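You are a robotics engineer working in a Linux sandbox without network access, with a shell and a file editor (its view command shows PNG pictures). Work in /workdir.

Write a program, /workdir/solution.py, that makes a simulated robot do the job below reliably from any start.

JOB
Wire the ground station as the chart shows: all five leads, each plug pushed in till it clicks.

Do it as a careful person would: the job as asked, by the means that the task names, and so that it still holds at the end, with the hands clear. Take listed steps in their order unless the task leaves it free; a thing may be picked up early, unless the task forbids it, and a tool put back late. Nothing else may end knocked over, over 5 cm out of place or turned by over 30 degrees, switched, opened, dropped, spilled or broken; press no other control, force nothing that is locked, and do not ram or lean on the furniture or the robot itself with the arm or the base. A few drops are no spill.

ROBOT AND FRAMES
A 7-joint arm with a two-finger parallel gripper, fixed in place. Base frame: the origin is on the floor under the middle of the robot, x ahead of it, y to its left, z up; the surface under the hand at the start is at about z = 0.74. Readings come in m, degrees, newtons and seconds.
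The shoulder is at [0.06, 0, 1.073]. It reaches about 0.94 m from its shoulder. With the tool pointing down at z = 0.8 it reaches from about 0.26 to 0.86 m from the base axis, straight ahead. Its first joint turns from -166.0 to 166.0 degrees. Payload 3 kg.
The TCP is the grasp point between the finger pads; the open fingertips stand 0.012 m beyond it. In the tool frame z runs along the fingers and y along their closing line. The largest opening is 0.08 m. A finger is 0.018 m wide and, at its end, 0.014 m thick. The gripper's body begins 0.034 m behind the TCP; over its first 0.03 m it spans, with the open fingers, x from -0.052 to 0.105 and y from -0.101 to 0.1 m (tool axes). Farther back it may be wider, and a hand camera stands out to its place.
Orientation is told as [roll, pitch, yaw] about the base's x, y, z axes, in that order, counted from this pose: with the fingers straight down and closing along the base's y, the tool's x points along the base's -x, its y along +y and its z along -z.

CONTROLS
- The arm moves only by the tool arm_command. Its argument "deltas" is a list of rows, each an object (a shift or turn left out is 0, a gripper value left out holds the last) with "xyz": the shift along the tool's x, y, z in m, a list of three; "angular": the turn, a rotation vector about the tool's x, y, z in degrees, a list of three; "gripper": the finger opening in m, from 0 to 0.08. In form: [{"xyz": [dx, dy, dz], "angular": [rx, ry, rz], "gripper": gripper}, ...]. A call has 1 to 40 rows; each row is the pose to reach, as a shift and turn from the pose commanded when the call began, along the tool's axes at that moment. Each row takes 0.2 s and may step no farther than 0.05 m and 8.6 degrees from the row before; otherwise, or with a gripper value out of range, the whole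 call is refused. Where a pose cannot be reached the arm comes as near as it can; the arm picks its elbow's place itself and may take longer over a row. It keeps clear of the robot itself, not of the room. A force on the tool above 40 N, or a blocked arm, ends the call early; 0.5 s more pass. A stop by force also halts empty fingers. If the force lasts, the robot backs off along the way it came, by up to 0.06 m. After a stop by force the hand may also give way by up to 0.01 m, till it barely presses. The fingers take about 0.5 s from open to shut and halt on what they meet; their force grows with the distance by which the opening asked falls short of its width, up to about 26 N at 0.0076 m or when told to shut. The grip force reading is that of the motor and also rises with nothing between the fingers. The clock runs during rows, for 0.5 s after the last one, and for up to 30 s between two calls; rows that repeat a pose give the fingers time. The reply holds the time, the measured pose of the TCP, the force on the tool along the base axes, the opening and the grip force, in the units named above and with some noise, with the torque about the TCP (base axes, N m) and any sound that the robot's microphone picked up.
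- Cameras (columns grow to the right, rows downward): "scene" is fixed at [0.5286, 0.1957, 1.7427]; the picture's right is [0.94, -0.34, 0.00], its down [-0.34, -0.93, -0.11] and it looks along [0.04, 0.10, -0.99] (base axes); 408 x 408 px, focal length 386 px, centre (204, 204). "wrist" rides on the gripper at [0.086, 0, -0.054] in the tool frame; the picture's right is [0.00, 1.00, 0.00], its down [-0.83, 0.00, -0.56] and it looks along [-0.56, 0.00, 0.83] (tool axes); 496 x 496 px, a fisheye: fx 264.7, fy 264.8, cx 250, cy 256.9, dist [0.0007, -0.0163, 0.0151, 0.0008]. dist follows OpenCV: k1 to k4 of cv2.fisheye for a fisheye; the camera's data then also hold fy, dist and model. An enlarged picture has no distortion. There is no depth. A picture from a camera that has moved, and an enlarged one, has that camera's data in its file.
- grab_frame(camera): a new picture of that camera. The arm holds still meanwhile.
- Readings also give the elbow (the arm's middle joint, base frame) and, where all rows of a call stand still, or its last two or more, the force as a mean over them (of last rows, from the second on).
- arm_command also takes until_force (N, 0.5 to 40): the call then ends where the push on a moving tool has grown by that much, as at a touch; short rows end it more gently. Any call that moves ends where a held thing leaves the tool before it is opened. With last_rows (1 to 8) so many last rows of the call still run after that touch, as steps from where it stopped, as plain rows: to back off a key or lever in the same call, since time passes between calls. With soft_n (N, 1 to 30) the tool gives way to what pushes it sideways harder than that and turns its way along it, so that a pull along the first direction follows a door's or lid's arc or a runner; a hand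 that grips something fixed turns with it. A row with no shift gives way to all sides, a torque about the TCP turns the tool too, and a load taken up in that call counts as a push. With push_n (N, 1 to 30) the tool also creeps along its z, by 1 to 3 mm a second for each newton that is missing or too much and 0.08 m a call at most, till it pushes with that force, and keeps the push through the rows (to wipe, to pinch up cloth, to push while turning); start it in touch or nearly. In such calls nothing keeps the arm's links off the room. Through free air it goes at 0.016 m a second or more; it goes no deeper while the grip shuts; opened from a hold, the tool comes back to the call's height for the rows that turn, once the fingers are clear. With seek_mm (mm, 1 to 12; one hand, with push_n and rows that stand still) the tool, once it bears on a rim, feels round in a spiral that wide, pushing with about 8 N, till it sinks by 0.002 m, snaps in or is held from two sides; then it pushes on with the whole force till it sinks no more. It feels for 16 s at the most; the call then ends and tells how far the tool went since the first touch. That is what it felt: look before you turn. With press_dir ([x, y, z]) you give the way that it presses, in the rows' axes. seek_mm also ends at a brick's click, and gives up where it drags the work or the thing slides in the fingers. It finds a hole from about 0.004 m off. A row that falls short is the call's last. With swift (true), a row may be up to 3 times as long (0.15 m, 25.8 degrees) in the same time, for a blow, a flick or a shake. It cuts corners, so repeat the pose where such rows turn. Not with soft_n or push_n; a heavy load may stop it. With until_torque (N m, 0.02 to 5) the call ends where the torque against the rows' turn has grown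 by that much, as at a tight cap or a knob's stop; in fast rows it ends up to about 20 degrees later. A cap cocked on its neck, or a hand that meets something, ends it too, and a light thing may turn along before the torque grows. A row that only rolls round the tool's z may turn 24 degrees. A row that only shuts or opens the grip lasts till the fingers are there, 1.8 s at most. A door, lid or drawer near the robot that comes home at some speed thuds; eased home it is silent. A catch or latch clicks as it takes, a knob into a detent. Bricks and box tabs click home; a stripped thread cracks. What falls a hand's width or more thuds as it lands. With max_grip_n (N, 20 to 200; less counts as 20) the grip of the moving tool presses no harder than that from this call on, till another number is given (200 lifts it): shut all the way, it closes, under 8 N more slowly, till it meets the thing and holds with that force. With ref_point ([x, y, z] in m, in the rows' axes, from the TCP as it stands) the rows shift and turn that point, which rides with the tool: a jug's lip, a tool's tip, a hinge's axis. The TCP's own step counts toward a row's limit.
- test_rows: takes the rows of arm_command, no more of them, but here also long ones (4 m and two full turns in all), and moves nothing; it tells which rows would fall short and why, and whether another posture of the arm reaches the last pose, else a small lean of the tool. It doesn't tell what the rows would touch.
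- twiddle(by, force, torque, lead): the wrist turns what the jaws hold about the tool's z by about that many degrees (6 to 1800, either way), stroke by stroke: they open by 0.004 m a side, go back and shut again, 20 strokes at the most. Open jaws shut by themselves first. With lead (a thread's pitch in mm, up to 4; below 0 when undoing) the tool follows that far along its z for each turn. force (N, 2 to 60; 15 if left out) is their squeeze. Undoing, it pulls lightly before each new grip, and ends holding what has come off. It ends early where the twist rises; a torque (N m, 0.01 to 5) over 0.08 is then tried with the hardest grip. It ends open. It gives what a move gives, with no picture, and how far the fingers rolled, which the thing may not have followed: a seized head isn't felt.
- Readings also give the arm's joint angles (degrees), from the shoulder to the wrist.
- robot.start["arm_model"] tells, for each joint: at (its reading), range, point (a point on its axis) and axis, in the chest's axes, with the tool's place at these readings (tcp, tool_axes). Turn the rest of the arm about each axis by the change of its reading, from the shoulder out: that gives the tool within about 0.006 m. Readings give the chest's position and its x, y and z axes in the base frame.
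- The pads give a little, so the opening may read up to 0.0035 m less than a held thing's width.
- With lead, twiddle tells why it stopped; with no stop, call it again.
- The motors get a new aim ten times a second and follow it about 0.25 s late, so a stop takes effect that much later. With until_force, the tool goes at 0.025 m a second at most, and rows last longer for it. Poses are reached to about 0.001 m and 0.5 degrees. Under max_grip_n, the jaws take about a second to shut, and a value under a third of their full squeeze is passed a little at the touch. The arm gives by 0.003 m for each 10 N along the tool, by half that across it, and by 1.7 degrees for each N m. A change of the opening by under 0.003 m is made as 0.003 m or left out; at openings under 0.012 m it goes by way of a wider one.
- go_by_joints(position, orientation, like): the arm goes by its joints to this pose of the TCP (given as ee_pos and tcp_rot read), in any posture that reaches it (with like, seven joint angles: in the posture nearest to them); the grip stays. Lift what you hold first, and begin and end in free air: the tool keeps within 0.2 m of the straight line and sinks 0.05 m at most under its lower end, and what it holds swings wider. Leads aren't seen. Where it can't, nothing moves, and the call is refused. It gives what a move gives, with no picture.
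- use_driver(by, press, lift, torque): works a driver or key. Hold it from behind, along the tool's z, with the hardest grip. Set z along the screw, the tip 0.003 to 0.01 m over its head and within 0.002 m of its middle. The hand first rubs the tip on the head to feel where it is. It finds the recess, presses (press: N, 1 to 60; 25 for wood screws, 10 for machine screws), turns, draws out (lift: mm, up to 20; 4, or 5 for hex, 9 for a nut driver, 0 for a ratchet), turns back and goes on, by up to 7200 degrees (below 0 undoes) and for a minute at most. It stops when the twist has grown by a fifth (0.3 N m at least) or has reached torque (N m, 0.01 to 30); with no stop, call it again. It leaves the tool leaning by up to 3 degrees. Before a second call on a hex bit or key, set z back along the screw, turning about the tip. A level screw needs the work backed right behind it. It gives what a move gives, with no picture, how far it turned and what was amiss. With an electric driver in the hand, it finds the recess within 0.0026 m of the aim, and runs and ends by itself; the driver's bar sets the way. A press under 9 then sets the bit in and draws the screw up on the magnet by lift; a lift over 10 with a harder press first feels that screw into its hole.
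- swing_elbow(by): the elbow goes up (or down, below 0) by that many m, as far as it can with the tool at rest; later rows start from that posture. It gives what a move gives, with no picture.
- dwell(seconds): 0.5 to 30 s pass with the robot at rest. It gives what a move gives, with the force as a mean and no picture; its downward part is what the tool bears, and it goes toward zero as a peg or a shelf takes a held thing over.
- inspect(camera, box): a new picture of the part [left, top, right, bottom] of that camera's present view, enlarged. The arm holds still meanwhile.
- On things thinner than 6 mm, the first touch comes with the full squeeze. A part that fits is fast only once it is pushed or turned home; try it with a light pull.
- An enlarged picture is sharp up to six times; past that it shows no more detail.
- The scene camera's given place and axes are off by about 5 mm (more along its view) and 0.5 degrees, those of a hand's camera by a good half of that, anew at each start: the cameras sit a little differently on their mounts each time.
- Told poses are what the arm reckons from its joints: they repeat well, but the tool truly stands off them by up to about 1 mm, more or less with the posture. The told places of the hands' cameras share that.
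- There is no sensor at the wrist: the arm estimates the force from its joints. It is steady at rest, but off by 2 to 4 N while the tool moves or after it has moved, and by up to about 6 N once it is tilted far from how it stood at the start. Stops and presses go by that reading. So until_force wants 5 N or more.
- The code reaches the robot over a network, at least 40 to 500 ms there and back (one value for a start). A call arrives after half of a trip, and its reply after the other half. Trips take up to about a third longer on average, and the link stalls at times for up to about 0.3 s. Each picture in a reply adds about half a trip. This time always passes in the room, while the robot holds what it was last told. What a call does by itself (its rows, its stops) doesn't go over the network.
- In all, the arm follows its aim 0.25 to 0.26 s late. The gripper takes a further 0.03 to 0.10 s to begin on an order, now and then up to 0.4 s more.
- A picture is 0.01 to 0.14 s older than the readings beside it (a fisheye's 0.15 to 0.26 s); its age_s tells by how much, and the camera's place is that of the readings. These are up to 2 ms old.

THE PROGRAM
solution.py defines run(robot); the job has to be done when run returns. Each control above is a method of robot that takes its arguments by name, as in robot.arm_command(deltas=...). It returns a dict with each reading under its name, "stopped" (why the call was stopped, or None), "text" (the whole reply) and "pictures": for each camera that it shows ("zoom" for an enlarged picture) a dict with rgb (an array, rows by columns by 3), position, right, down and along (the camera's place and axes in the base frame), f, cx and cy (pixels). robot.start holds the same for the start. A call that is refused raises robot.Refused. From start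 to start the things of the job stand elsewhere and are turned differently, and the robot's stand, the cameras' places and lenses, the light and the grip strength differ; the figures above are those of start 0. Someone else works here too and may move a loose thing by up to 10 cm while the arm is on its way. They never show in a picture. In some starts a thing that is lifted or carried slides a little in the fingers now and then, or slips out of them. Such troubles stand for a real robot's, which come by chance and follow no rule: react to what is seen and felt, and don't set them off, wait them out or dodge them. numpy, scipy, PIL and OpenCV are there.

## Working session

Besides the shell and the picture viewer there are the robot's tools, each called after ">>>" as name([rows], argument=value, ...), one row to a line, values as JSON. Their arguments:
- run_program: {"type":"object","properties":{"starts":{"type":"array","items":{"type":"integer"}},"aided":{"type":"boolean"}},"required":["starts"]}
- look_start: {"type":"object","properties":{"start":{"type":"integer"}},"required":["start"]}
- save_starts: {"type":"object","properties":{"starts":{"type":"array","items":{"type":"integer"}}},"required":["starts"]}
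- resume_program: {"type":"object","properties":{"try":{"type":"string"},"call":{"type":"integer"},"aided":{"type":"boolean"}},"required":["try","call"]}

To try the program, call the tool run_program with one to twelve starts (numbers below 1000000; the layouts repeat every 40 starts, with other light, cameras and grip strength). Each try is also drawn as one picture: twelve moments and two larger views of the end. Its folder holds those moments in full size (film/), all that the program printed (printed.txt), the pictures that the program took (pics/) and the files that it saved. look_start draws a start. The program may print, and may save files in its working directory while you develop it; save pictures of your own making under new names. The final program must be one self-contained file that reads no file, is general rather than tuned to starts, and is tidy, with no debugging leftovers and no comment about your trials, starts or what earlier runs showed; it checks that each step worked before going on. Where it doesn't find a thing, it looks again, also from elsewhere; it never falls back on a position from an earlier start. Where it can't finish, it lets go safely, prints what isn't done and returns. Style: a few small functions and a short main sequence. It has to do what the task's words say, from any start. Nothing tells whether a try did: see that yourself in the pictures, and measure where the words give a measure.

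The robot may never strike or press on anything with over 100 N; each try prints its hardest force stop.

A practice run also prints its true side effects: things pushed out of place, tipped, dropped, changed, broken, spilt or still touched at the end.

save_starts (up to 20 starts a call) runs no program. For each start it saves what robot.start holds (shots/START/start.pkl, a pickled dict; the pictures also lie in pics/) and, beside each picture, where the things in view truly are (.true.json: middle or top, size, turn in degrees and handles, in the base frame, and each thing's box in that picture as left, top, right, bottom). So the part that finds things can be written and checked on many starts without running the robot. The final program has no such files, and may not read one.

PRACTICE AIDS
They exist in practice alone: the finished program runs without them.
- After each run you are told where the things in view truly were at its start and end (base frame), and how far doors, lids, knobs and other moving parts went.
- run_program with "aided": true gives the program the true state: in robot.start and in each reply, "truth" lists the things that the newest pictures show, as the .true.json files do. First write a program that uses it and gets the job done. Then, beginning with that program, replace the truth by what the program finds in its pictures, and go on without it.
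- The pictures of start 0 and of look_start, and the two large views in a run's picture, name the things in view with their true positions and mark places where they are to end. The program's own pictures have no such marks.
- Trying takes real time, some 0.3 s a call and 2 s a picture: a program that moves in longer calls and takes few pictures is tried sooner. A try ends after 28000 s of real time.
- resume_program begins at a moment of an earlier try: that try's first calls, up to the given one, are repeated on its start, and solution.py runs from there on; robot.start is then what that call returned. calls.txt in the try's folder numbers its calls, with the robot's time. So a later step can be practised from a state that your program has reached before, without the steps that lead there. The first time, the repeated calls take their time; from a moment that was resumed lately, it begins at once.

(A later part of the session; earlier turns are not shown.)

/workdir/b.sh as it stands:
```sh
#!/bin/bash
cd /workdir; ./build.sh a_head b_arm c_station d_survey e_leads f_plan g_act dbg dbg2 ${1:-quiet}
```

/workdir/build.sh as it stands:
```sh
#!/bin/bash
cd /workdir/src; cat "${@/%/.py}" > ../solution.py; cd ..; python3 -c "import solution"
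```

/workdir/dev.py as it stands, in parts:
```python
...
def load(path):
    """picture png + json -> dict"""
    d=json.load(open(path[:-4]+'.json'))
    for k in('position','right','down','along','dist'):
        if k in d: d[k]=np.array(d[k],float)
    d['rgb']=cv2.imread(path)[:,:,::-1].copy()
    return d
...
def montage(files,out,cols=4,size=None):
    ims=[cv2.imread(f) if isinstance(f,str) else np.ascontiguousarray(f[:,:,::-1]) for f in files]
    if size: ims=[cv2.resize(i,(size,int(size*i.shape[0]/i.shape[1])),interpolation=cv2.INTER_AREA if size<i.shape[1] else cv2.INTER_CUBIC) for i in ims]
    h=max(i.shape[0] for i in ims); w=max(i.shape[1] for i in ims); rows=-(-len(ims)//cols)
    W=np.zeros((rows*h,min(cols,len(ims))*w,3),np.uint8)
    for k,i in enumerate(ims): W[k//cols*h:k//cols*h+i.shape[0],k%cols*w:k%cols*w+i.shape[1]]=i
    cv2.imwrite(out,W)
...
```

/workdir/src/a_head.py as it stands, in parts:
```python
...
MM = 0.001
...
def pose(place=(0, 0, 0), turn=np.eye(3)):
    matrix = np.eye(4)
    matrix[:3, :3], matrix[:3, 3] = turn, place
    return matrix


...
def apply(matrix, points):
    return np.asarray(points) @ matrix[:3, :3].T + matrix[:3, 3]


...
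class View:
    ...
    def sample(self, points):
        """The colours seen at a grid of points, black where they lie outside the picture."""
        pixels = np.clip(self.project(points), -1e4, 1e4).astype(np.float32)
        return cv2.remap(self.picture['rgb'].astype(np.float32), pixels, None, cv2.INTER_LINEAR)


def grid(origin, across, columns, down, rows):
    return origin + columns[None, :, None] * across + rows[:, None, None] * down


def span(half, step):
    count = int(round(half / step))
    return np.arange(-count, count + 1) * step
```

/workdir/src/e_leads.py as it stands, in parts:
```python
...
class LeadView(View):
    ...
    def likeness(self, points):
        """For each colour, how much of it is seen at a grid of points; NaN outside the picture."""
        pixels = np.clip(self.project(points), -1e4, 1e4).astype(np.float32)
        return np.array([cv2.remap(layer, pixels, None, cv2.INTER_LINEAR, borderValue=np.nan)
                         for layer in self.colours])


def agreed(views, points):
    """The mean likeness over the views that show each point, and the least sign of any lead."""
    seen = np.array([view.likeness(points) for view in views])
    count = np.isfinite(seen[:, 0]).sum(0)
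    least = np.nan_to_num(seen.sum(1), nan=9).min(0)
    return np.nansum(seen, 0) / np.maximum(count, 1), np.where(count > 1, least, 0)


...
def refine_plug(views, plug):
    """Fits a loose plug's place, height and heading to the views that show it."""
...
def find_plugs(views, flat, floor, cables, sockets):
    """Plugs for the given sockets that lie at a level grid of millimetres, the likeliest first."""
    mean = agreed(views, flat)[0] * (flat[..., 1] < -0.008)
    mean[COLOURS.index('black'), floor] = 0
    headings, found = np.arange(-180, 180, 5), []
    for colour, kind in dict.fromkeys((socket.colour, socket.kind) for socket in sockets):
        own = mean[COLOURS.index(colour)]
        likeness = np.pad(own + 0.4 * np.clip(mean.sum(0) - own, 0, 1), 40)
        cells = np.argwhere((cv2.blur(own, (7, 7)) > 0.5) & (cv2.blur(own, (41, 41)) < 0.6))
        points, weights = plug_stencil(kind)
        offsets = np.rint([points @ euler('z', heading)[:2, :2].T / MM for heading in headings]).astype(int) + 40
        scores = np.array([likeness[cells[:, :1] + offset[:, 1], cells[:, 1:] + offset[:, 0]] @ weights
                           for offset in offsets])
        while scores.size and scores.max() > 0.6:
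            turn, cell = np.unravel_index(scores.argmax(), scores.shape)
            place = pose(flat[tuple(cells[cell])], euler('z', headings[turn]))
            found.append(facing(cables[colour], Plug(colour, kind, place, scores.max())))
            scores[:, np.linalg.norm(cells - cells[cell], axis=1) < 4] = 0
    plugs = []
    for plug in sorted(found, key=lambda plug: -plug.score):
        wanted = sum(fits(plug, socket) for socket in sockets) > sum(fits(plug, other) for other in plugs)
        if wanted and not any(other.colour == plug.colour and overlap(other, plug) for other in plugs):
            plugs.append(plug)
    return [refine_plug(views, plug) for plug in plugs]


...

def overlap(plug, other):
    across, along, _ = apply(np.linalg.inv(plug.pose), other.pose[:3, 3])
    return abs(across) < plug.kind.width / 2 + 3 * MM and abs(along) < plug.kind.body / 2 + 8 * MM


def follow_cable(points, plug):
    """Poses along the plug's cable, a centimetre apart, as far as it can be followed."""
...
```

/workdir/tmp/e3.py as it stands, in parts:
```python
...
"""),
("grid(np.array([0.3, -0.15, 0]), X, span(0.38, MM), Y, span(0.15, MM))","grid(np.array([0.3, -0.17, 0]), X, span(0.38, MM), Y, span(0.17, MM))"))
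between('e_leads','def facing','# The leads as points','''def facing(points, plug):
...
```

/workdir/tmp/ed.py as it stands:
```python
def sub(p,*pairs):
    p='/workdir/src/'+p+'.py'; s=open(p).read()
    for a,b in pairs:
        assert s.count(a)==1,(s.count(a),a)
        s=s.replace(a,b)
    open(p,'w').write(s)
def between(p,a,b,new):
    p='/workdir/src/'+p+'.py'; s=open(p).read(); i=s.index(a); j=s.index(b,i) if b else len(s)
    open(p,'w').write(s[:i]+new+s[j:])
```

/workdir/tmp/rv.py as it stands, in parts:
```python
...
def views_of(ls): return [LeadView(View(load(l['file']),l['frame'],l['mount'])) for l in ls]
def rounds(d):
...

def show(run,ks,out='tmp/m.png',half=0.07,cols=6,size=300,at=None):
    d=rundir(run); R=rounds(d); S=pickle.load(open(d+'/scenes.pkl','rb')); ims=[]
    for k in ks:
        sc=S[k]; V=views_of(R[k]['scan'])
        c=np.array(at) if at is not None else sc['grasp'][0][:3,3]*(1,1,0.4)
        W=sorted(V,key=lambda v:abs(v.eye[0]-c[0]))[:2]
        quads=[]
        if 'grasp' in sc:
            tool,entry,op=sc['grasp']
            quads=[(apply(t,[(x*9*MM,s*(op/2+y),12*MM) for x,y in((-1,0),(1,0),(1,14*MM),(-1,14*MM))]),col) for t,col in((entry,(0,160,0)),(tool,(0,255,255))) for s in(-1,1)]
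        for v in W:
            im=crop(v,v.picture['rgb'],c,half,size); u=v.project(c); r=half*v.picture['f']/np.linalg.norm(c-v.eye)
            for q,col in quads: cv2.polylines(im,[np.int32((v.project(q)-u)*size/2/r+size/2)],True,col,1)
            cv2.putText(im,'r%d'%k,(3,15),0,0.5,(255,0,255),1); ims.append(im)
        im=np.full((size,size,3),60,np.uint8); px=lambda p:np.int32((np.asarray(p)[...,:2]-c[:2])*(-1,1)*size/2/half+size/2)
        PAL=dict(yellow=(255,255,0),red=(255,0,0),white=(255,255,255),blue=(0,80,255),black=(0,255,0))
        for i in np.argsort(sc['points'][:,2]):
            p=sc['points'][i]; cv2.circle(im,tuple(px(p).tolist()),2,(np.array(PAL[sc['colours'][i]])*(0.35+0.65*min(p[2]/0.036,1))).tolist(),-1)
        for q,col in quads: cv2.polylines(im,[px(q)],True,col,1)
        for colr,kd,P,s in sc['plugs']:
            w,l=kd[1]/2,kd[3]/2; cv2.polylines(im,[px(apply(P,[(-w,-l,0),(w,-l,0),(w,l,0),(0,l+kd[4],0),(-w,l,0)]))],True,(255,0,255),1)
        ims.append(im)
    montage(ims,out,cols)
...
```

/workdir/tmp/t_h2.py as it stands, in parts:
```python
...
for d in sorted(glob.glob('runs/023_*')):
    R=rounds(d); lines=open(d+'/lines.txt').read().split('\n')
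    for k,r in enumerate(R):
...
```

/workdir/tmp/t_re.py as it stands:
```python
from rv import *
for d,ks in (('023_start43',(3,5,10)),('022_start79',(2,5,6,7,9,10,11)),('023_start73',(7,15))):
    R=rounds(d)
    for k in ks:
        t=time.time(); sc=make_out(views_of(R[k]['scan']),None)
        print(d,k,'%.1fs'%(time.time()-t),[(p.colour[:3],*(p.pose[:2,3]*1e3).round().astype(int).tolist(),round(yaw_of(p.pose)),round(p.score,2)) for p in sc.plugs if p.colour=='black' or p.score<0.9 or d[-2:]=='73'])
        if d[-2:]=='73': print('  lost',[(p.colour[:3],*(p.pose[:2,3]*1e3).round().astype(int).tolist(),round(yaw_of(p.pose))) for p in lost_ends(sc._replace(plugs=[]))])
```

```bash
cd /workdir; cat > tmp/t_fl.py <<'E'
from rv import *
ims=[]
for d,k in (('022_start79',2),('023_start43',5),('023_start43',3)):
    V=views_of(rounds(d)[k]['scan'])
    field = grid(np.array([0.3, -0.17, 0]), X, span(0.38, MM), Y, span(0.17, MM))
    m=agreed(V,field)[0]
    dark = (m.sum(0) > 0.5) & (field[..., 1] < -0.012)
    floor = ndimage.maximum_filter(ndimage.minimum_filter(dark, 33), 75)
    cnt=np.sum([np.isfinite(v.likeness(field)[0]) for v in V],0)
    im=np.dstack([m[4]*255,cnt*40,floor*255]).astype(np.uint8); ims.append(im)
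    v=min(V,key=lambda v:v.eye[0]+(k==3)*abs(v.eye[0]-0.3)*9); ims.append(v.sample(field).astype(np.uint8))
montage(ims,'tmp/m.png',2)
E
./py tmp/t_fl.py
```

```text
(no output)
```

View /workdir/tmp/m.png

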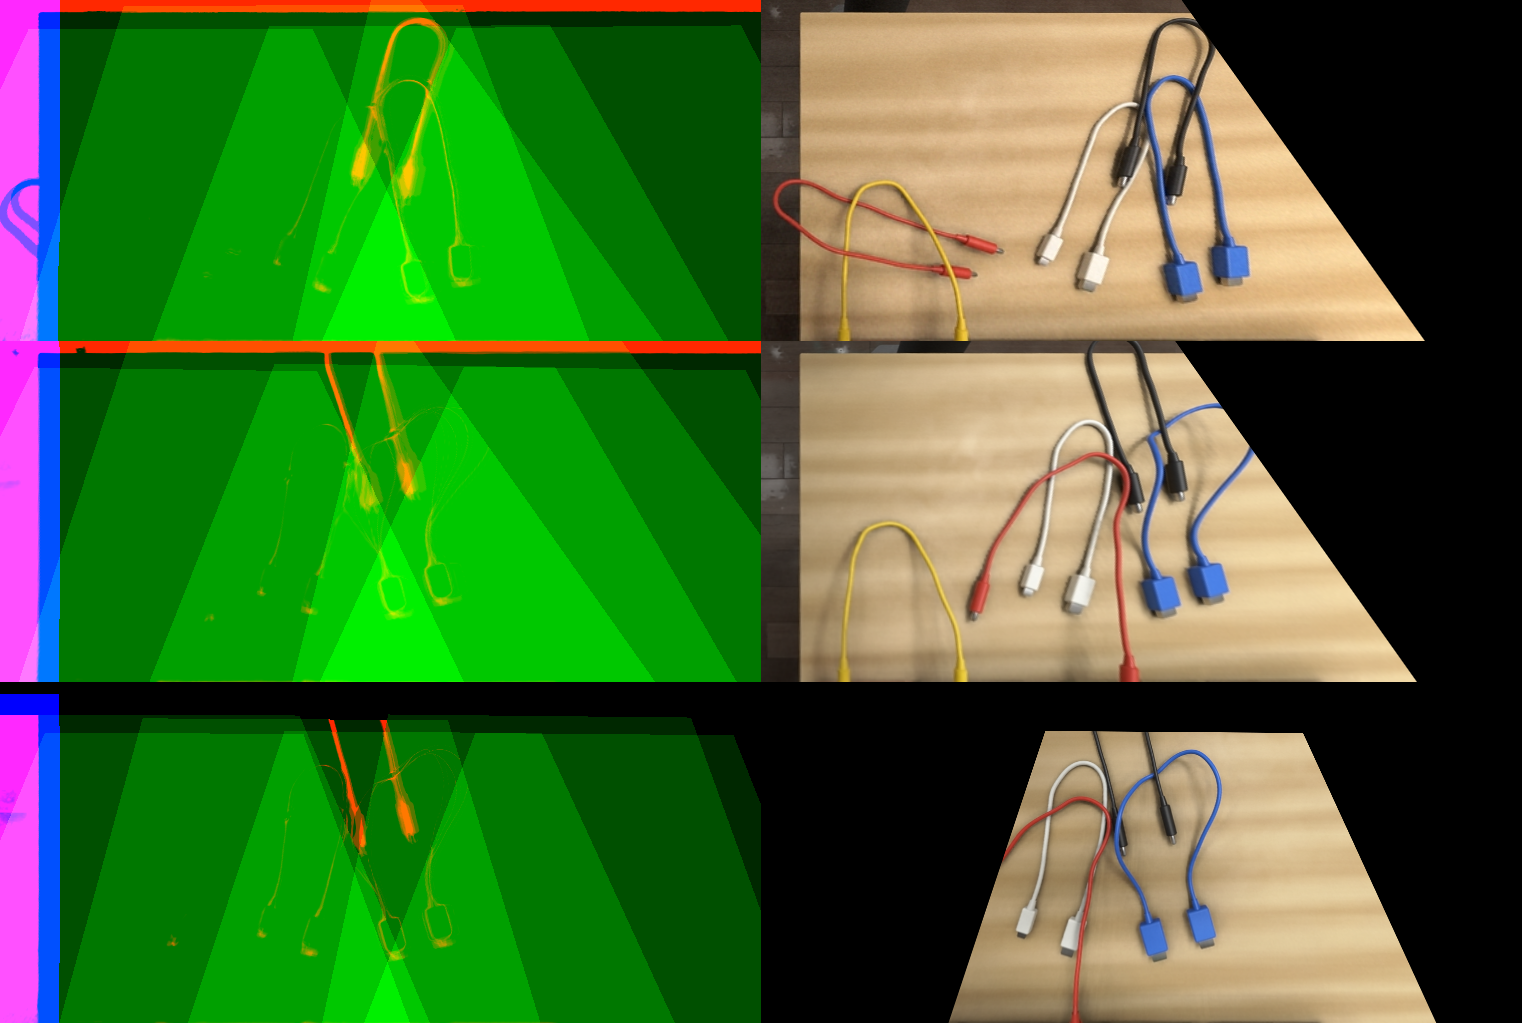

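```bash
cd /workdir; cat > tmp/e4.py <<'E'
from ed import *
sub('e_leads',("grid(np.array([0.3, -0.17, 0]), X, span(0.38, MM), Y, span(0.17, MM))","grid(np.array([0.3, -0.15, 0]), X, span(0.38, MM), Y, span(0.15, MM))"),
("""        if wanted and not any(other.colour == plug.colour and overlap(other, plug) for other in plugs):
            plugs.append(plug)
    return [refine_plug(views, plug) for plug in plugs]
""","""        if wanted and not any(overlap(other, plug) for other in plugs):
            plug = refine_plug(views, plug)
            if not any(overlap(other, plug) for other in plugs):
                plugs.append(plug)
    return plugs
"""),
("""def overlap(plug, other):
    across, along, _ = apply(np.linalg.inv(plug.pose), other.pose[:3, 3])
    return abs(across) < plug.kind.width / 2 + 3 * MM and abs(along) < plug.kind.body / 2 + 8 * MM
""","""def overlap(plug, other):
    \"\"\"Whether the two are sightings of one plug.\"\"\"
    across, along, _ = apply(np.linalg.inv(plug.pose), other.pose[:3, 3])
    return (plug.colour == other.colour and abs(across) < plug.kind.width / 2 + 3 * MM
            and abs(along) < plug.kind.body / 2 + 8 * MM)
"""),
("    mean = agreed(views, flat)[0] * (flat[..., 1] < -0.008)\n","    mean = agreed(views, flat)[0] * (flat[..., 1] < -0.008)\n"))
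E
./py tmp/e4.py; ./b.sh; ./py tmp/t_re.py
```

```text
023_start43 3 7.8s [('bla', 326, -202, -15, 1.26), ('bla', 300, -302, 163, 0.85)]
023_start43 5 9.1s [('bla', 325, -203, -15, 1.06), ('bla', 304, -287, 160, 0.8)]
023_start43 10 4.9s [('bla', 304, -139, -73, 0.84), ('bla', 321, -144, -53, 0.77)]
022_start79 2 9.2s [('bla', 280, -177, 14, 0.99), ('bla', 326, -159, 12, 0.97)]
022_start79 5 6.0s [('bla', 322, -141, -35, 1.05), ('bla', 244, -121, -3, 0.91)]
022_start79 6 6.2s [('bla', 324, -142, -25, 0.97), ('bla', 245, -120, -10, 0.79)]
022_start79 7 5.5s [('bla', 324, -141, -27, 0.99), ('bla', 245, -121, -5, 0.71)]
022_start79 9 5.2s [('bla', 323, -145, -27, 0.97), ('bla', 245, -120, -7, 0.75)]
022_start79 10 4.4s [('bla', 320, -121, -80, 1.14), ('bla', 199, -51, 4, 1.14)]
022_start79 11 3.6s [('bla', 320, -123, -79, 1.24), ('blu', 170, -15, 68, 0.89), ('bla', 198, -47, 3, 0.79)]
023_start73 7 7.8s [('red', 100, -61, -1, 1.29), ('red', 150, -56, 2, 1.23), ('yel', -37, -41, 54, 1.22), ('whi', 174, -178, -40, 1.07), ('whi', 160, -158, -52, 1.03)]
  lost [('red', 148, -50, 0), ('yel', -44, -36, 40), ('whi', 68, -288, 100), ('whi', 67, -285, 120)]
023_start73 15 3.2s [('whi', 334, -219, -152, 1.26)]
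  lost [('whi', 335, -225, -160)]
```

>>> run_program(starts=[46,47,49,50,51,52,53,54,56,57])

```text
start 46: the program ran to its end; ended at 588 s after 376 calls; force stops 1, the hardest at 40 N; side effects: none; picture: runs/024_start46/film.png
truly, at the start (base frame, m): yellow lead middle [0.163, 0.563, 0.742]; yellow lead plug middle [0.237, 0.63, 0.745], turned -61.0 degrees; yellow lead plug middle [0.26, 0.588, 0.745], turned -61.0 degrees; red lead middle [0.262, 0.504, 0.742]; red lead plug middle [0.332, 0.598, 0.745], turned -49.0 degrees; red lead plug middle [0.364, 0.562, 0.745], turned -49.0 degrees; white lead middle [0.359, 0.397, 0.742]; white lead plug middle [0.405, 0.488, 0.744], turned -40.0 degrees; white lead plug middle [0.442, 0.456, 0.744], turned -40.0 degrees; blue lead middle [0.395, 0.313, 0.742]; blue lead plug middle [0.483, 0.391, 0.745], turned -60.0 degrees; blue lead plug middle [0.506, 0.349, 0.745], turned -60.0 degrees; black lead middle [0.398, 0.207, 0.742]; black lead plug middle [0.451, 0.289, 0.745], turned -47.0 degrees; black lead plug middle [0.484, 0.254, 0.745], turned -47.0 degrees
truly, at the end (base frame, m): yellow lead middle [0.277, 0.587, 0.759]; yellow lead plug middle [0.309, 0.688, 0.776], turned -45.0 degrees; yellow lead plug middle [0.379, 0.617, 0.776], turned -45.0 degrees; red lead middle [0.335, 0.51, 0.76]; red lead plug middle [0.339, 0.653, 0.776], turned -45.0 degrees; red lead plug middle [0.479, 0.512, 0.776], turned -45.0 degrees; white lead middle [0.398, 0.466, 0.759]; white lead plug middle [0.411, 0.583, 0.776], turned -45.0 degrees; white lead plug middle [0.512, 0.48, 0.776], turned -45.0 degrees; blue lead middle [0.443, 0.405, 0.758]; blue lead plug middle [0.442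, 0.549, 0.776], turned -45.0 degrees; blue lead plug middle [0.588, 0.404, 0.776], turned -45.0 degrees; black lead middle [0.521, 0.342, 0.763]; black lead plug middle [0.545, 0.447, 0.777], turned -44.0 degrees; black lead plug middle [0.625, 0.367, 0.776], turned -45.0 degrees; lithium cell middle [0.849, 0.12, 0.779], turned 135.0 degrees
   !! call 43 stopped in row 15: the force on the tool passed its limit at 40 N (the readings are from after the stop); the commanded pose is now the measured one [-0.5, -0.9, 0.5]
r6 n223 1 red (79,-57,5) h-4 s1.28 c0.2 a-3 | dz -0.0 gap -1.1 | own 0.88 oth 0.00 dep -8.1 dep -6.1 pus 0.11 OK
r9 n322 2 yel (80,-80,5) h-39 s1.21 c0.4 a-3 l3 | dz 0.0 gap -1.2 | own 0.49 oth 0.25 park (99,-79) --
10 of 10 plugs have clicked home.
rounds 11 cal 35 0.17 outs [1.0, 1.2, 2.3, 0.5, 0.0, 1.0, 0.2, 1.0, 0.0, 1.0] real 870

start 47: the program ran to its end; ended at 547 s after 387 calls; force stops 0; side effects: none; picture: runs/024_start47/film.png
truly, at the start (base frame, m): yellow lead middle [0.293, 0.593, 0.742]; yellow lead plug middle [0.349, 0.676, 0.745], turned -48.0 degrees; yellow lead plug middle [0.382, 0.64, 0.745], turned -48.0 degrees; red lead middle [0.332, 0.521, 0.742]; red lead plug middle [0.416, 0.603, 0.745], turned -57.0 degrees; red lead plug middle [0.442, 0.563, 0.745], turned -57.0 degrees; white lead middle [0.466, 0.481, 0.742]; white lead plug middle [0.505, 0.576, 0.744], turned -36.0 degrees; white lead plug middle [0.544, 0.547, 0.744], turned -36.0 degrees; blue lead middle [0.485, 0.393, 0.742]; blue lead plug middle [0.586, 0.452, 0.745], turned -72.0 degrees; blue lead plug middle [0.601, 0.406, 0.745], turned -72.0 degrees; black lead middle [0.533, 0.278, 0.742]; black lead plug middle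 [0.607, 0.341, 0.745], turned -64.0 degrees; black lead plug middle [0.629, 0.298, 0.745], turned -64.0 degrees
truly, at the end (base frame, m): yellow lead middle [0.383, 0.622, 0.759]; yellow lead plug middle [0.415, 0.723, 0.776], turned -45.0 degrees; yellow lead plug middle [0.485, 0.652, 0.776], turned -45.0 degrees; red lead middle [0.44, 0.544, 0.757]; red lead plug middle [0.444, 0.687, 0.776], turned -46.0 degrees; red lead plug middle [0.584, 0.545, 0.775], turned -44.0 degrees; white lead middle [0.502, 0.503, 0.761]; white lead plug middle [0.517, 0.619, 0.776], turned -45.0 degrees; white lead plug middle [0.619, 0.516, 0.776], turned -45.0 degrees; blue lead middle [0.549, 0.44, 0.759]; blue lead plug middle [0.548, 0.585, 0.776], turned -45.0 degrees; blue lead plug middle [0.693, 0.439, 0.776], turned -46.0 degrees; black lead middle [0.627, 0.378, 0.759]; black lead plug middle [0.651, 0.482, 0.776], turned -45.0 degrees; black lead plug middle [0.731, 0.402, 0.776], turned -45.0 degrees; wiring chart middle [0.734, 0.703, 0.888], turned -40.0 degrees
r5 n186 6 whi (215,-43,4) h-5 s1.21 c1.4 a-3 m-10 l6 | dz 15.6 gap 9.4 MISS | --
r10 n331 7 bla (361,-91,5) h48 s1.08 c1.1 a0 l6 | dz 0.2 gap -1.1 | own 0.81 oth 0.17 park (339,-79) --
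10 of 10 plugs have clicked home.
rounds 12 cal 35 0.13 outs [2.3, 1.5, 1.2, 1.0, 0.2, 4.0, 0.2, 1.5, 0.0, 1.2] real 855

start 49: the program ran to its end; ended at 711 s after 422 calls; force stops 0; side effects: none; picture: runs/024_start49/film.png
truly, at the start (base frame, m): yellow lead middle [0.226, 0.471, 0.742]; yellow lead plug middle [0.292, 0.546, 0.745], turned -55.0 degrees; yellow lead plug middle [0.32, 0.507, 0.745], turned -55.0 degrees; red lead middle [0.277, 0.384, 0.742]; red lead plug middle [0.349, 0.477, 0.745], turned -49.0 degrees; red lead plug middle [0.38, 0.441, 0.745], turned -50.0 degrees; white lead middle [0.349, 0.347, 0.742]; white lead plug middle [0.421, 0.419, 0.744], turned -59.0 degrees; white lead plug middle [0.446, 0.377, 0.744], turned -59.0 degrees; blue lead middle [0.517, 0.188, 0.744]; blue lead plug middle [0.511, 0.307, 0.745], turned -6.0 degrees; blue lead plug middle [0.556, 0.296, 0.745], turned -12.0 degrees; black lead middle [0.499, 0.189, 0.745]; black lead plug middle [0.575, 0.246, 0.746], turned -66.0 degrees; black lead plug middle [0.601, 0.197, 0.746], turned -77.0 degrees
truly, at the end (base frame, m): yellow lead middle [0.313, 0.48, 0.759]; yellow lead plug middle [0.344, 0.582, 0.776], turned -45.0 degrees; yellow lead plug middle [0.415, 0.511, 0.776], turned -45.0 degrees; red lead middle [0.37, 0.404, 0.759]; red lead plug middle [0.372, 0.546, 0.776], turned -47.0 degrees; red lead plug middle [0.515, 0.406, 0.775], turned -45.0 degrees; white lead middle [0.432, 0.361, 0.759]; white lead plug middle [0.446, 0.477, 0.776], turned -45.0 degrees; white lead plug middle [0.548, 0.374, 0.776], turned -45.0 degrees; blue lead middle [0.498, 0.318, 0.768]; blue lead plug middle [0.477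, 0.443, 0.776], turned -45.0 degrees; blue lead plug middle [0.622, 0.296, 0.777], turned -44.0 degrees; black lead middle [0.55, 0.246, 0.762]; black lead plug middle [0.66, 0.261, 0.776], turned 134.0 degrees; black lead plug middle [0.58, 0.341, 0.776], turned 136.0 degrees; wiring chart middle [0.712, 0.602, 0.888], turned -59.0 degrees
r8 n275 9 bla (389,-119,6) h-40 s0.99 c0.6 a0 | dz -0.3 gap -0.9 | own 0.98 oth 0.00 dep -9.5 dep -8.0 dep -10.6 dep -9.0 dep -6.7 pus -0.84 OK
r9 n334 7 bla (404,-81,5) h-50 s1.02 c3.5 a-3 m10 l3 e(2,-29,13) | dz 10.4 gap 8.9 MISS | --
r10 n356 7 bla (387,-64,5) h-37 s0.86 c8.3 a0 m10 l10 e(26,-14,13) | dz 0.1 gap -11.0 MISS | --
r11 n375 7 bla (365,-33,7) h-24 s0.68 c11.4 CABLE a-40 z20 e(27,-12,6) | dz -0.5 gap -4.0 MISS | --
10 of 10 plugs have clicked home.
rounds 13 cal 35 0.18 outs [0.5, 2.0, 0.8, 0.0, 0.0, 0.5, 0.2, 3.5, 0.5, 0.0] real 1047

start 50: the program ran to its end; ended at 653 s after 463 calls; force stops 1, the hardest at 40 N; side effects: none; picture: runs/024_start50/film.png
truly, at the start (base frame, m): yellow lead middle [0.306, 0.451, 0.742]; yellow lead plug middle [0.361, 0.534, 0.745], turned -47.0 degrees; yellow lead plug middle [0.393, 0.499, 0.745], turned -47.0 degrees; red lead middle [0.383, 0.407, 0.742]; red lead plug middle [0.474, 0.482, 0.745], turned -62.0 degrees; red lead plug middle [0.496, 0.439, 0.745], turned -62.0 degrees; white lead middle [0.443, 0.317, 0.742]; white lead plug middle [0.521, 0.384, 0.744], turned -63.0 degrees; white lead plug middle [0.542, 0.341, 0.744], turned -63.0 degrees; blue lead middle [0.548, 0.223, 0.744]; blue lead plug middle [0.605, 0.321, 0.745], turned -39.0 degrees; blue lead plug middle [0.642, 0.291, 0.745], turned -39.0 degrees; black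 lead middle [0.508, 0.181, 0.742]; black lead plug middle [0.556, 0.266, 0.745], turned -43.0 degrees; black lead plug middle [0.591, 0.234, 0.745], turned -43.0 degrees
truly, at the end (base frame, m): yellow lead middle [0.379, 0.489, 0.758]; yellow lead plug middle [0.415, 0.582, 0.776], turned -45.0 degrees; yellow lead plug middle [0.485, 0.511, 0.776], turned -45.0 degrees; red lead middle [0.442, 0.404, 0.758]; red lead plug middle [0.445, 0.547, 0.776], turned -45.0 degrees; red lead plug middle [0.586, 0.406, 0.776], turned -45.0 degrees; white lead middle [0.502, 0.361, 0.757]; white lead plug middle [0.517, 0.477, 0.776], turned -45.0 degrees; white lead plug middle [0.618, 0.374, 0.775], turned -46.0 degrees; blue lead middle [0.578, 0.284, 0.762]; blue lead plug middle [0.549, 0.442, 0.776], turned -40.0 degrees; blue lead plug middle [0.694, 0.295, 0.776], turned -38.0 degrees; black lead middle [0.621, 0.243, 0.763]; black lead plug middle [0.651, 0.341, 0.776], turned -45.0 degrees; black lead plug middle [0.731, 0.261, 0.776], turned -45.0 degrees; wiring chart middle [0.771, 0.642, 0.888], turned -57.0 degrees
r6 n220 8 blu (366,-56,5) h5 s1.05 c0.2 a-3 | dz 0.6 gap -0.9 | own 0.95 oth 0.00 pus -6.5 pus -8.2 pus -6.4 pus -7.9 pus -6.1 pus -8.2 pus -6.3 park (379,-69) --
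   !! call 356 stopped in row 5: the force on the tool passed its limit at 40 N (the readings are from after the stop); the commanded pose is now the measured one [2.1, 2.0, 2.5]
r9 n351 9 bla (343,-126,4) h9 s0.98 c6.0 a0 z17 e(-4,25,0) | dz 2.7 gap -2.2 | own 0.45 oth 0.31 park (350,-59) --
r11 n407 7 bla (300,-101,4) h56 s0.75 c8.2 CABLE a-90 m-8 | dz 1.0 gap -2.1 | park (340,-169) --
10 of 10 plugs have clicked home.
rounds 13 cal 35 0.11 outs [0.2, 0.5, 1.0, 0.2, 0.8, 0.5, 1.0, 0.2, 1.2, 2.8] real 1068

start 51: the program ran to its end; ended at 698 s after 444 calls; force stops 0; side effects: none; picture: runs/024_start51/film.png
truly, at the start (base frame, m): yellow lead middle [0.244, 0.485, 0.742]; yellow lead plug middle [0.32, 0.55, 0.745], turned -63.0 degrees; yellow lead plug middle [0.342, 0.507, 0.745], turned -63.0 degrees; red lead middle [0.357, 0.35, 0.742]; red lead plug middle [0.398, 0.461, 0.745], turned -33.0 degrees; red lead plug middle [0.439, 0.435, 0.745], turned -33.0 degrees; white lead middle [0.453, 0.34, 0.742]; white lead plug middle [0.497, 0.427, 0.744], turned -31.0 degrees; white lead plug middle [0.537, 0.401, 0.744], turned -31.0 degrees; blue lead middle [0.424, 0.254, 0.742]; blue lead plug middle [0.511, 0.332, 0.745], turned -60.0 degrees; blue lead plug middle [0.535, 0.291, 0.745], turned -60.0 degrees; black lead middle [0.527, 0.135, 0.742]; black lead plug middle [0.553, 0.23, 0.745], turned -29.0 degrees; black lead plug middle [0.595, 0.206, 0.745], turned -29.0 degrees
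truly, at the end (base frame, m): yellow lead middle [0.348, 0.516, 0.76]; yellow lead plug middle [0.379, 0.617, 0.776], turned -45.0 degrees; yellow lead plug middle [0.45, 0.546, 0.776], turned -45.0 degrees; red lead middle [0.402, 0.443, 0.758]; red lead plug middle [0.41, 0.582, 0.776], turned -45.0 degrees; red lead plug middle [0.549, 0.441, 0.775], turned -48.0 degrees; white lead middle [0.465, 0.398, 0.764]; white lead plug middle [0.481, 0.513, 0.776], turned -45.0 degrees; white lead plug middle [0.583, 0.409, 0.776], turned -45.0 degrees; blue lead middle [0.512, 0.336, 0.756]; blue lead plug middle [0.513, 0.478, 0.776], turned -45.0 degrees; blue lead plug middle [0.658, 0.333, 0.776], turned -45.0 degrees; black lead middle [0.592, 0.271, 0.762]; black lead plug middle [0.615, 0.376, 0.776], turned -45.0 degrees; black lead plug middle [0.695, 0.296, 0.776], turned -45.0 degrees; lithium cell middle [0.919, 0.049, 0.779], turned 135.0 degrees
r5 n191 7 bla (362,-140,4) h70 s1.05 c0.5 a-3 | dz 1.0 gap -1.1 | bac 18.0 own 0.96 oth 0.01 dep -8.3 dep -7.8 dep -9.5 dep -12.3 dep -12.5 dep -12.3 dep -10.1 park (380,-149) --
r10 n389 3 whi (212,-48,4) h26 s0.98 c8.0 CABLE a-37 e(15,-4,13) | dz -0.1 gap -1.1 | park (260,-79) --
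10 of 10 plugs have clicked home.
rounds 12 cal 33 0.09 outs [0.2, 1.0, 0.8, 0.5, 0.8, 0.8, 0.2, 1.0, 0.0, 0.8] real 1015

start 52: the program ran to its end; ended at 625 s after 372 calls; force stops 0; side effects: none; picture: runs/024_start52/film.png
truly, at the start (base frame, m): yellow lead middle [0.15, 0.542, 0.742]; yellow lead plug middle [0.22, 0.613, 0.745], turned -59.0 degrees; yellow lead plug middle [0.245, 0.572, 0.745], turned -59.0 degrees; red lead middle [0.202, 0.487, 0.742]; red lead plug middle [0.297, 0.557, 0.745], turned -65.0 degrees; red lead plug middle [0.317, 0.513, 0.745], turned -65.0 degrees; white lead middle [0.337, 0.393, 0.742]; white lead plug middle [0.394, 0.478, 0.744], turned -47.0 degrees; white lead plug middle [0.426, 0.443, 0.744], turned -47.0 degrees; blue lead middle [0.375, 0.296, 0.742]; blue lead plug middle [0.456, 0.381, 0.745], turned -55.0 degrees; blue lead plug middle [0.483, 0.342, 0.745], turned -55.0 degrees; black lead middle [0.413, 0.184, 0.742]; black lead plug middle [0.463, 0.267, 0.745], turned -45.0 degrees; black lead plug middle [0.497, 0.233, 0.745], turned -45.0 degrees
truly, at the end (base frame, m): yellow lead middle [0.242, 0.552, 0.759]; yellow lead plug middle [0.273, 0.652, 0.776], turned -45.0 degrees; yellow lead plug middle [0.344, 0.582, 0.776], turned -45.0 degrees; red lead middle [0.299, 0.475, 0.761]; red lead plug middle [0.302, 0.617, 0.777], turned -47.0 degrees; red lead plug middle [0.444, 0.477, 0.776], turned -45.0 degrees; white lead middle [0.361, 0.432, 0.759]; white lead plug middle [0.375, 0.548, 0.776], turned -45.0 degrees; white lead plug middle [0.477, 0.445, 0.776], turned -45.0 degrees; blue lead middle [0.407, 0.37, 0.758]; blue lead plug middle [0.406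, 0.514, 0.776], turned -45.0 degrees; blue lead plug middle [0.552, 0.369, 0.776], turned -45.0 degrees; black lead middle [0.486, 0.307, 0.759]; black lead plug middle [0.509, 0.412, 0.776], turned -45.0 degrees; black lead plug middle [0.589, 0.332, 0.776], turned -45.0 degrees; lithium cell middle [0.813, 0.085, 0.779], turned 135.0 degrees
r5 n187 7 bla (357,-100,3) h53 s0.97 c2.4 a-3 m-10 e(-9,10,5) | dz 0.3 gap -1.1 | own 0.59 oth 0.35 park (339,-80) --
r8 n272 5 red (134,-77,6) h-22 s1.17 c1.6 a-7 | dz 0.1 gap -1.1 | bac 12.7 own 0.92 oth 0.00 dep -8.9 dep -7.3 pus -0.48 OK
10 of 10 plugs have clicked home.
rounds 11 cal 35 0.14 outs [1.2, 1.5, 1.0, 0.2, 0.5, 1.2, 0.0, 0.8, 0.0, 0.2] real 966

start 53: the program ran to its end; ended at 1096 s after 787 calls; force stops 1, the hardest at 40 N; side effects: none; picture: runs/024_start53/film.png
truly, at the start (base frame, m): yellow lead middle [0.346, 0.408, 0.744]; yellow lead plug middle [0.362, 0.505, 0.745], turned -24.0 degrees; yellow lead plug middle [0.406, 0.488, 0.745], turned -24.0 degrees; red lead middle [0.342, 0.369, 0.743]; red lead plug middle [0.437, 0.437, 0.746], turned -65.0 degrees; red lead plug middle [0.457, 0.393, 0.745], turned -65.0 degrees; white lead middle [0.457, 0.271, 0.742]; white lead plug middle [0.497, 0.364, 0.744], turned -36.0 degrees; white lead plug middle [0.535, 0.335, 0.744], turned -36.0 degrees; blue lead middle [0.544, 0.214, 0.742]; blue lead plug middle [0.586, 0.324, 0.745], turned -33.0 degrees; blue lead plug middle [0.627, 0.298, 0.745], turned -33.0 degrees; black lead middle [0.623, 0.145, 0.742]; black lead plug middle [0.656, 0.237, 0.745], turned -34.0 degrees; black lead plug middle [0.696, 0.211, 0.745], turned -34.0 degrees; wiring chart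 middle [0.707, 0.59, 0.888], turned -49.0 degrees
truly, at the end (base frame, m): yellow lead middle [0.384, 0.482, 0.76]; yellow lead plug middle [0.415, 0.582, 0.776], turned -45.0 degrees; yellow lead plug middle [0.485, 0.51, 0.776], turned -45.0 degrees; red lead middle [0.439, 0.389, 0.754]; red lead plug middle [0.468, 0.485, 0.749], turned -64.0 degrees; red lead plug middle [0.585, 0.406, 0.776], turned -46.0 degrees; white lead middle [0.504, 0.36, 0.759]; white lead plug middle [0.517, 0.477, 0.776], turned -45.0 degrees; white lead plug middle [0.619, 0.374, 0.776], turned -45.0 degrees; blue lead middle [0.553, 0.295, 0.758]; blue lead plug middle [0.548, 0.443, 0.777], turned -44.0 degrees; blue lead plug middle [0.694, 0.298, 0.776], turned -45.0 degrees; black lead middle [0.622, 0.244, 0.763]; black lead plug middle [0.649, 0.34, 0.777], turned -47.0 degrees; black lead plug middle [0.731, 0.261, 0.776], turned -45.0 degrees; lithium cell middle [0.955, 0.014, 0.779], turned 135.0 degrees
r7 n251 1 red (148,-58,8) h-51 s1.10 c4.2 a-3 m32 | dz 0.3 gap -1.4 | own 0.92 oth 0.00 dep -9.5 dep -10.2 dep -8.3 dep -13.3 dep -13.6 dep -13.2 dep -9.3 park (160,-79) --
r8 n325 1 red (158,-74,9) h-52 s1.04 c1.8 a-3 m20 | dz -0.3 gap -1.4 | own 0.73 oth 0.00 dep -11.1 dep -10.6 dep -11.0 dep -11.2 dep -10.9 dep -10.5 dep -11.5 park (150,-59) --
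r9 n399 1 red (149,-54,9) h-42 s1.01 c6.0 CABLE a-40 m12 z26 | dz 0.2 gap -1.5 | park (140,-69) --
r10 n422 1 red (107,-48,9) h-12 s0.86 c4.6 a-3 m10 l6 e(20,-21,11) | dz 8.0 gap 9.5 MISS | --
r13 n503 1 red (87,-27,8) h-3 s0.82 c8.4 CABLE a-40 m4 z23 e(16,0,2) | dz 0.1 gap -4.0 MISS | --
r14 n525 1 red (72,-26,10) h9 s0.81 c7.7 CABLE a-78 m-24 z20 | dz -0.0 gap -0.9 | park (69,-59) --
r15 n548 1 red (82,-35,9) h1 s0.83 c9.9 CABLE a-79 m-20 z16 | dz 0.2 gap -0.9 | park (79,-59) --
r16 n569 1 red (84,-37,8) h-4 s0.81 c8.7 CABLE a-50 m-4 z23 e(-3,-25,0) | dz -0.2 gap -0.9 | park (120,-79) --
r17 n590 1 red (105,-41,9) h-15 s0.89 c7.2 CABLE a-70 z16 | dz 0.2 gap -0.9 | park (100,-59) --
   !! call 621 stopped in row 1: the force on the tool passed its limit at 40 N (the readings are from after the stop); the commanded pose is now the measured one [-3.1, -1.9, -0.5]
r18 n613 1 red (100,-42,8) h-12 s0.98 c7.8 a-7 m10 l3 z17 e(20,-22,8) | dz 3.3 gap -11.0 MISS | --
r19 n636 1 red (103,-22,9) h-15 s0.85 c7.8 CABLE a-40 m8 z23 e(15,-2,2) | dz 0.3 gap -4.0 MISS | --
r20 n658 1 red (100,-22,8) h-18 s0.92 c7.9 CABLE a-40 m12 z20 e(15,-1,6) | dz 0.9 gap -4.0 MISS | --
r21 n680 1 red (93,-23,11) h-9 s0.82 c8.2 CABLE a-50 m8 z26 e(15,0,0) | dz -0.4 gap -4.0 MISS | --
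r22 n700 1 red (83,-24,11) h-6 s0.67 c7.6 CABLE a-79 m-8 z20 | dz -0.7 gap -0.9 | park (80,-59) --
r23 n720 1 red (88,-34,9) h-9 s0.77 c8.5 CABLE a-59 m-12 z20 e(-5,-13,0) | dz 0.4 gap -0.9 | park (39,-59) --
r24 n743 1 red (93,-34,9) h-19 s0.88 c8.1 CABLE a-50 m4 z23 e(-3,-13,0) | dz -0.5 gap 0.0 | park (120,-79) --
r25 n766 1 red (105,-39,8) h-23 s0.91 c7.1 CABLE a-60 m4 z20 | dz -0.2 gap -0.9 | park (99,-59) --
Not done: the red lead is not plugged into receiver 9 V IN.
9 of 10 plugs have clicked home.
rounds 26 cal 35 0.19 outs [1.0, inf, 2.0, 0.2, 0.0, 1.0, 0.0, 1.2, 0.2, 1.8] real 1525

start 54: the program ran to its end; ended at 568 s after 342 calls; force stops 0; side effects: none; picture: runs/024_start54/film.png
truly, at the start (base frame, m): yellow lead middle [0.677, 0.117, 0.742]; yellow lead plug middle [0.776, 0.109, 0.745], turned -108.0 degrees; yellow lead plug middle [0.761, 0.063, 0.745], turned -108.0 degrees; red lead middle [0.593, -0.028, 0.742]; red lead plug middle [0.705, 0.007, 0.745], turned -84.0 degrees; red lead plug middle [0.71, -0.041, 0.745], turned -84.0 degrees; white lead middle [0.66, -0.123, 0.742]; white lead plug middle [0.756, -0.089, 0.744], turned -84.0 degrees; white lead plug middle [0.76, -0.137, 0.744], turned -84.0 degrees; blue lead middle [0.65, -0.241, 0.744]; blue lead plug middle [0.759, -0.209, 0.745], turned -77.0 degrees; blue lead plug middle [0.769, -0.256, 0.745], turned -77.0 degrees; black lead middle [0.545, -0.27, 0.742]; black lead plug middle [0.642, -0.276, 0.745], turned -108.0 degrees; black lead plug middle [0.628, -0.322, 0.745], turned -108.0 degrees
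truly, at the end (base frame, m): yellow lead middle [0.711, 0.069, 0.759]; yellow lead plug middle [0.804, 0.118, 0.776], turned -90.0 degrees; yellow lead plug middle [0.804, 0.018, 0.775], turned -90.0 degrees; red lead middle [0.697, -0.026, 0.76]; red lead plug middle [0.8, 0.073, 0.777], turned -92.0 degrees; red lead plug middle [0.801, -0.127, 0.776], turned -90.0 degrees; white lead middle [0.711, -0.101, 0.759]; white lead plug middle [0.803, -0.028, 0.776], turned -90.0 degrees; white lead plug middle [0.802, -0.173, 0.776], turned -90.0 degrees; blue lead middle [0.7, -0.172, 0.758]; blue lead plug middle [0.801, -0.074, 0.776], turned -90.0 degrees; blue lead plug middle [0.801, -0.28, 0.776], turned -90.0 degrees; black lead middle [0.71, -0.276, 0.763]; black lead plug middle [0.801, -0.219, 0.776], turned -90.0 degrees; black lead plug middle [0.801, -0.332, 0.776], turned -90.0 degrees; lithium cell middle [0.785, -0.665, 0.779], turned 90.0 degrees
10 of 10 plugs have clicked home.
rounds 10 cal 34 0.11 outs [1.5, 2.0, 1.5, 0.0, 0.5, 1.8, 0.2, 0.5, 0.5, 2.8] real 860

start 56: the program ran to its end; ended at 738 s after 388 calls; force stops 0; side effects: none; picture: runs/024_start56/film.png
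truly, at the start (base frame, m): yellow lead middle [0.361, 0.491, 0.742]; yellow lead plug middle [0.407, 0.58, 0.745], turned -41.0 degrees; yellow lead plug middle [0.443, 0.548, 0.745], turned -41.0 degrees; red lead middle [0.392, 0.411, 0.742]; red lead plug middle [0.456, 0.51, 0.745], turned -45.0 degrees; red lead plug middle [0.49, 0.477, 0.745], turned -45.0 degrees; white lead middle [0.513, 0.311, 0.742]; white lead plug middle [0.529, 0.411, 0.744], turned -23.0 degrees; white lead plug middle [0.573, 0.392, 0.744], turned -23.0 degrees; blue lead middle [0.549, 0.219, 0.742]; blue lead plug middle [0.602, 0.324, 0.745], turned -39.0 degrees; blue lead plug middle [0.639, 0.294, 0.745], turned -39.0 degrees; black lead middle [0.703, 0.159, 0.742]; black lead plug middle [0.706, 0.256, 0.745], turned -16.0 degrees; black lead plug middle [0.752, 0.243, 0.745], turned -16.0 degrees
truly, at the end (base frame, m): yellow lead middle [0.418, 0.516, 0.759]; yellow lead plug middle [0.45, 0.617, 0.776], turned -45.0 degrees; yellow lead plug middle [0.521, 0.546, 0.776], turned -45.0 degrees; red lead middle [0.476, 0.439, 0.761]; red lead plug middle [0.478, 0.581, 0.777], turned -47.0 degrees; red lead plug middle [0.621, 0.441, 0.776], turned -45.0 degrees; white lead middle [0.538, 0.396, 0.759]; white lead plug middle [0.552, 0.512, 0.776], turned -45.0 degrees; white lead plug middle [0.654, 0.409, 0.776], turned -45.0 degrees; blue lead middle [0.582, 0.337, 0.757]; blue lead plug middle [0.583, 0.479, 0.776], turned -45.0 degrees; blue lead plug middle [0.729, 0.333, 0.775], turned -45.0 degrees; black lead middle [0.662, 0.272, 0.759]; black lead plug middle [0.686, 0.376, 0.776], turned -45.0 degrees; black lead plug middle [0.766, 0.296, 0.776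], turned -45.0 degrees; lithium cell middle [0.99, 0.049, 0.779], turned 135.0 degrees
r5 n188 7 bla (415,-28,5) h-4 s0.89 c8.0 CABLE a-40 e(10,-12,13) | dz 0.2 gap -1.5 | park (430,-79) --
r6 n211 7 bla (387,-43,5) h19 s0.85 c6.4 CABLE a-50 m4 | dz -0.0 gap -1.5 | park (409,-99) --
10 of 10 plugs have clicked home.
rounds 12 cal 35 0.25 outs [0.8, 1.2, 0.8, 0.5, 0.5, 0.5, 0.0, 0.2, 0.2, 1.0] real 980

start 57: the program ran to its end; ended at 563 s after 363 calls; force stops 0; side effects: none; picture: runs/024_start57/film.png
truly, at the start (base frame, m): yellow lead middle [0.252, 0.553, 0.742]; yellow lead plug middle [0.306, 0.637, 0.745], turned -47.0 degrees; yellow lead plug middle [0.339, 0.602, 0.745], turned -47.0 degrees; red lead middle [0.286, 0.448, 0.742]; red lead plug middle [0.377, 0.523, 0.745], turned -63.0 degrees; red lead plug middle [0.399, 0.48, 0.745], turned -63.0 degrees; white lead middle [0.378, 0.359, 0.742]; white lead plug middle [0.424, 0.45, 0.744], turned -40.0 degrees; white lead plug middle [0.46, 0.418, 0.744], turned -40.0 degrees; blue lead middle [0.504, 0.264, 0.745]; blue lead plug middle [0.523, 0.376, 0.745], turned -16.0 degrees; blue lead plug middle [0.569, 0.363, 0.745], turned -16.0 degrees; black lead middle [0.487, 0.197, 0.742]; black lead plug middle [0.549, 0.273, 0.745], turned -53.0 degrees; black lead plug middle [0.578, 0.235, 0.745], turned -53.0 degrees
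truly, at the end (base frame, m): yellow lead middle [0.312, 0.552, 0.759]; yellow lead plug middle [0.344, 0.652, 0.776], turned -45.0 degrees; yellow lead plug middle [0.415, 0.582, 0.776], turned -45.0 degrees; red lead middle [0.371, 0.474, 0.759]; red lead plug middle [0.374, 0.617, 0.776], turned -45.0 degrees; red lead plug middle [0.515, 0.477, 0.776], turned -45.0 degrees; white lead middle [0.432, 0.431, 0.759]; white lead plug middle [0.446, 0.548, 0.776], turned -45.0 degrees; white lead plug middle [0.548, 0.445, 0.776], turned -45.0 degrees; blue lead middle [0.476, 0.372, 0.759]; blue lead plug middle [0.477, 0.514, 0.776], turned -45.0 degrees; blue lead plug middle [0.623, 0.368, 0.776], turned -45.0 degrees; black lead middle [0.556, 0.307, 0.76]; black lead plug middle [0.58, 0.412, 0.776], turned -45.0 degrees; black lead plug middle [0.66, 0.332, 0.776], turned -45.0 degrees; lithium cell middle [0.884, 0.085, 0.779], turned 135.0 degrees
r5 n184 7 bla (363,-88,5) h45 s0.95 c2.3 a-3 e(-16,0,13) | dz 0.1 gap -1.1 | own 0.58 oth 0.34 park (339,-69) --
10 of 10 plugs have clicked home.
rounds 11 cal 35 0.14 outs [1.0, 1.5, 1.5, 0.5, 0.5, 1.2, 0.8, 0.0, 0.5, 0.0] real 861
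```

```bash
cd /workdir; cat > tmp/t_o.py <<'E'
from rv import *
for d,ss in (('024_start47',(1,5)),('024_start50',(4,8)),('024_start49',(1,8)),('024_start54',(1,5)),('024_start56',(1,5)),('024_start52',(1,5))):
    S=pickle.load(open('runs/'+d+'/scenes.pkl','rb')); L=open('runs/'+d+'/lines.txt').read().split('\n')
    for s in ss: print(d,s,[round(x['outs'][s]*1e3,1) for x in S if np.isfinite(x['outs'][s])],[l[:4]+l[l.rindex('|'):] for l in L if l.split()[2]==str(s) and l.endswith('OK')])
E
./py tmp/t_o.py; cut -c1-150 runs/024_start47/lines.txt;  ./py tmp/rv.py o 024_start53 0 6 7 9 11 13 17 25
```

```text
024_start47 1 [2.0, 1.0, 1.2, 1.2, 1.5, 1.8, 1.5, 1.0, 2.3, 2.5, 1.5] ['r1 n| own 0.87 oth 0.00 dep -5.8 pus 1.3 OK']
024_start47 5 [0.5, 1.2, 1.0, 1.0, 1.2, 4.0, 3.3, 3.5, 3.0, 4.0, 4.2, 4.0] ['r0 n| own 0.91 oth 0.00 dep -6.9 pus 0.55 OK']
024_start50 4 [0.0, 0.8, 0.0, 0.5, 1.0, 0.8] ['r7 n| own 0.94 oth 0.00 pus 0.06 OK']
024_start50 8 [2.3, 1.0, 1.0, 1.5, 1.2] ['r8 n| own 0.93 oth 0.00 pus 0.01 OK']
024_start49 1 [1.0, 1.0, 0.8, 1.5, 2.5, 2.3, 1.8, 2.0, 2.3, 1.8, 2.0] ['r2 n| own 0.90 oth 0.00 dep -6.3 pus -0.12 OK']
024_start49 8 [0.2, 0.0, 0.5, 0.8, 4.0, 0.5] ['r7 n| own 0.98 oth 0.00 pus -0.06 OK']
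024_start54 1 [1.0, 1.2, 0.8, 2.0] ['r6 n| own 0.87 oth 0.00 dep -6.5 pus -0.25 OK']
024_start54 5 [1.2, 0.8, 1.8] ['r7 n| bac 33.0 own 0.92 oth 0.00 dep -6.1 pus 0.38 OK']
024_start56 1 [0.5, 0.5, 1.0, 1.2] ['r8 n| own 0.83 oth 0.00 dep -6.8 pus -0.46 OK']
024_start56 5 [0.5, 0.5, 0.5] ['r9 n| bac 14.7 own 0.92 oth 0.00 dep -7.1 pus -1.5 OK']
024_start52 1 [1.0, 1.0, 2.0, 1.5] ['r7 n| own 0.95 oth 0.00 dep -6.8 pus -0.42 OK']
024_start52 5 [0.5, 1.5, 1.2] ['r8 n| bac 12.7 own 0.92 oth 0.00 dep -8.9 dep -7.3 pus -0.48 OK']
r0 n38 5 red (131,-106,6) h-12 s1.29 c0.2 a-3 | dz 0.3 gap -1.1 | own 0.91 oth 0.00 dep -6.9 pus 0.55 OK
r1 n67 1 red (87,-90,7) h38 s1.26 c0.4 a-3 l3 | dz 0.1 gap -1.1 | own 0.87 oth 0.00 dep -5.8 pus 1.3 OK
r2 n97 0 yel (-13,-93,2) h-3 s1.17 c0.8 a-3 l6 | dz 0.0 gap -1.4 | own 0.75 oth 0.00 dep -7.9 pus 1.9 OK
r3 n126 2 yel (64,-53,6) h-20 s1.14 c2.8 a-3 m10 l3 e(15,-2,13) | dz 1.9 gap -1.4 | own 0.81 oth 0.00 dep -8.7 pus 0.72 OK
r4 n155 3 whi (167,-48,5) h3 s1.24 c0.8 a-3 l6 | dz 0.2 gap -0.8 | own 0.77 oth 0.00 pus -0.77 OK
r5 n186 6 whi (215,-43,4) h-5 s1.21 c1.4 a-3 m-10 l6 | dz 15.6 gap 9.4 MISS | --
r6 n206 6 whi (214,-43,5) h-5 s1.19 c1.8 a-7 l6 | dz 0.4 gap -0.8 | own 0.87 oth 0.00 pus -0.98 OK
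r7 n237 8 blu (354,-103,4) h-27 s1.06 c0.7 a-3 m-10 | dz 0.2 gap -0.5 | own 0.93 oth 0.00 pus -0.41 OK
r8 n268 4 blu (310,-70,6) h23 s0.90 c1.8 a-7 m10 l3 | dz 0.3 gap -0.5 | bac 11.9 own 0.99 oth 0.00 pus -0.12 OK
r9 n300 9 bla (451,-160,8) h-18 s1.18 c0.2 a-3 | dz 0.4 gap -1.1 | own 0.98 oth 0.00 dep -7.2 pus 0.61 OK
r10 n331 7 bla (361,-91,5) h48 s1.08 c1.1 a0 l6 | dz 0.2 gap -1.1 | own 0.81 oth 0.17 park (339,-79) --
r11 n355 7 bla (338,-77,5) h42 s1.20 c0.6 a-3 m-10 | dz 0.4 gap -1.1 | own 0.91 oth 0.03 dep -6.3 pus 0.03 OK
```

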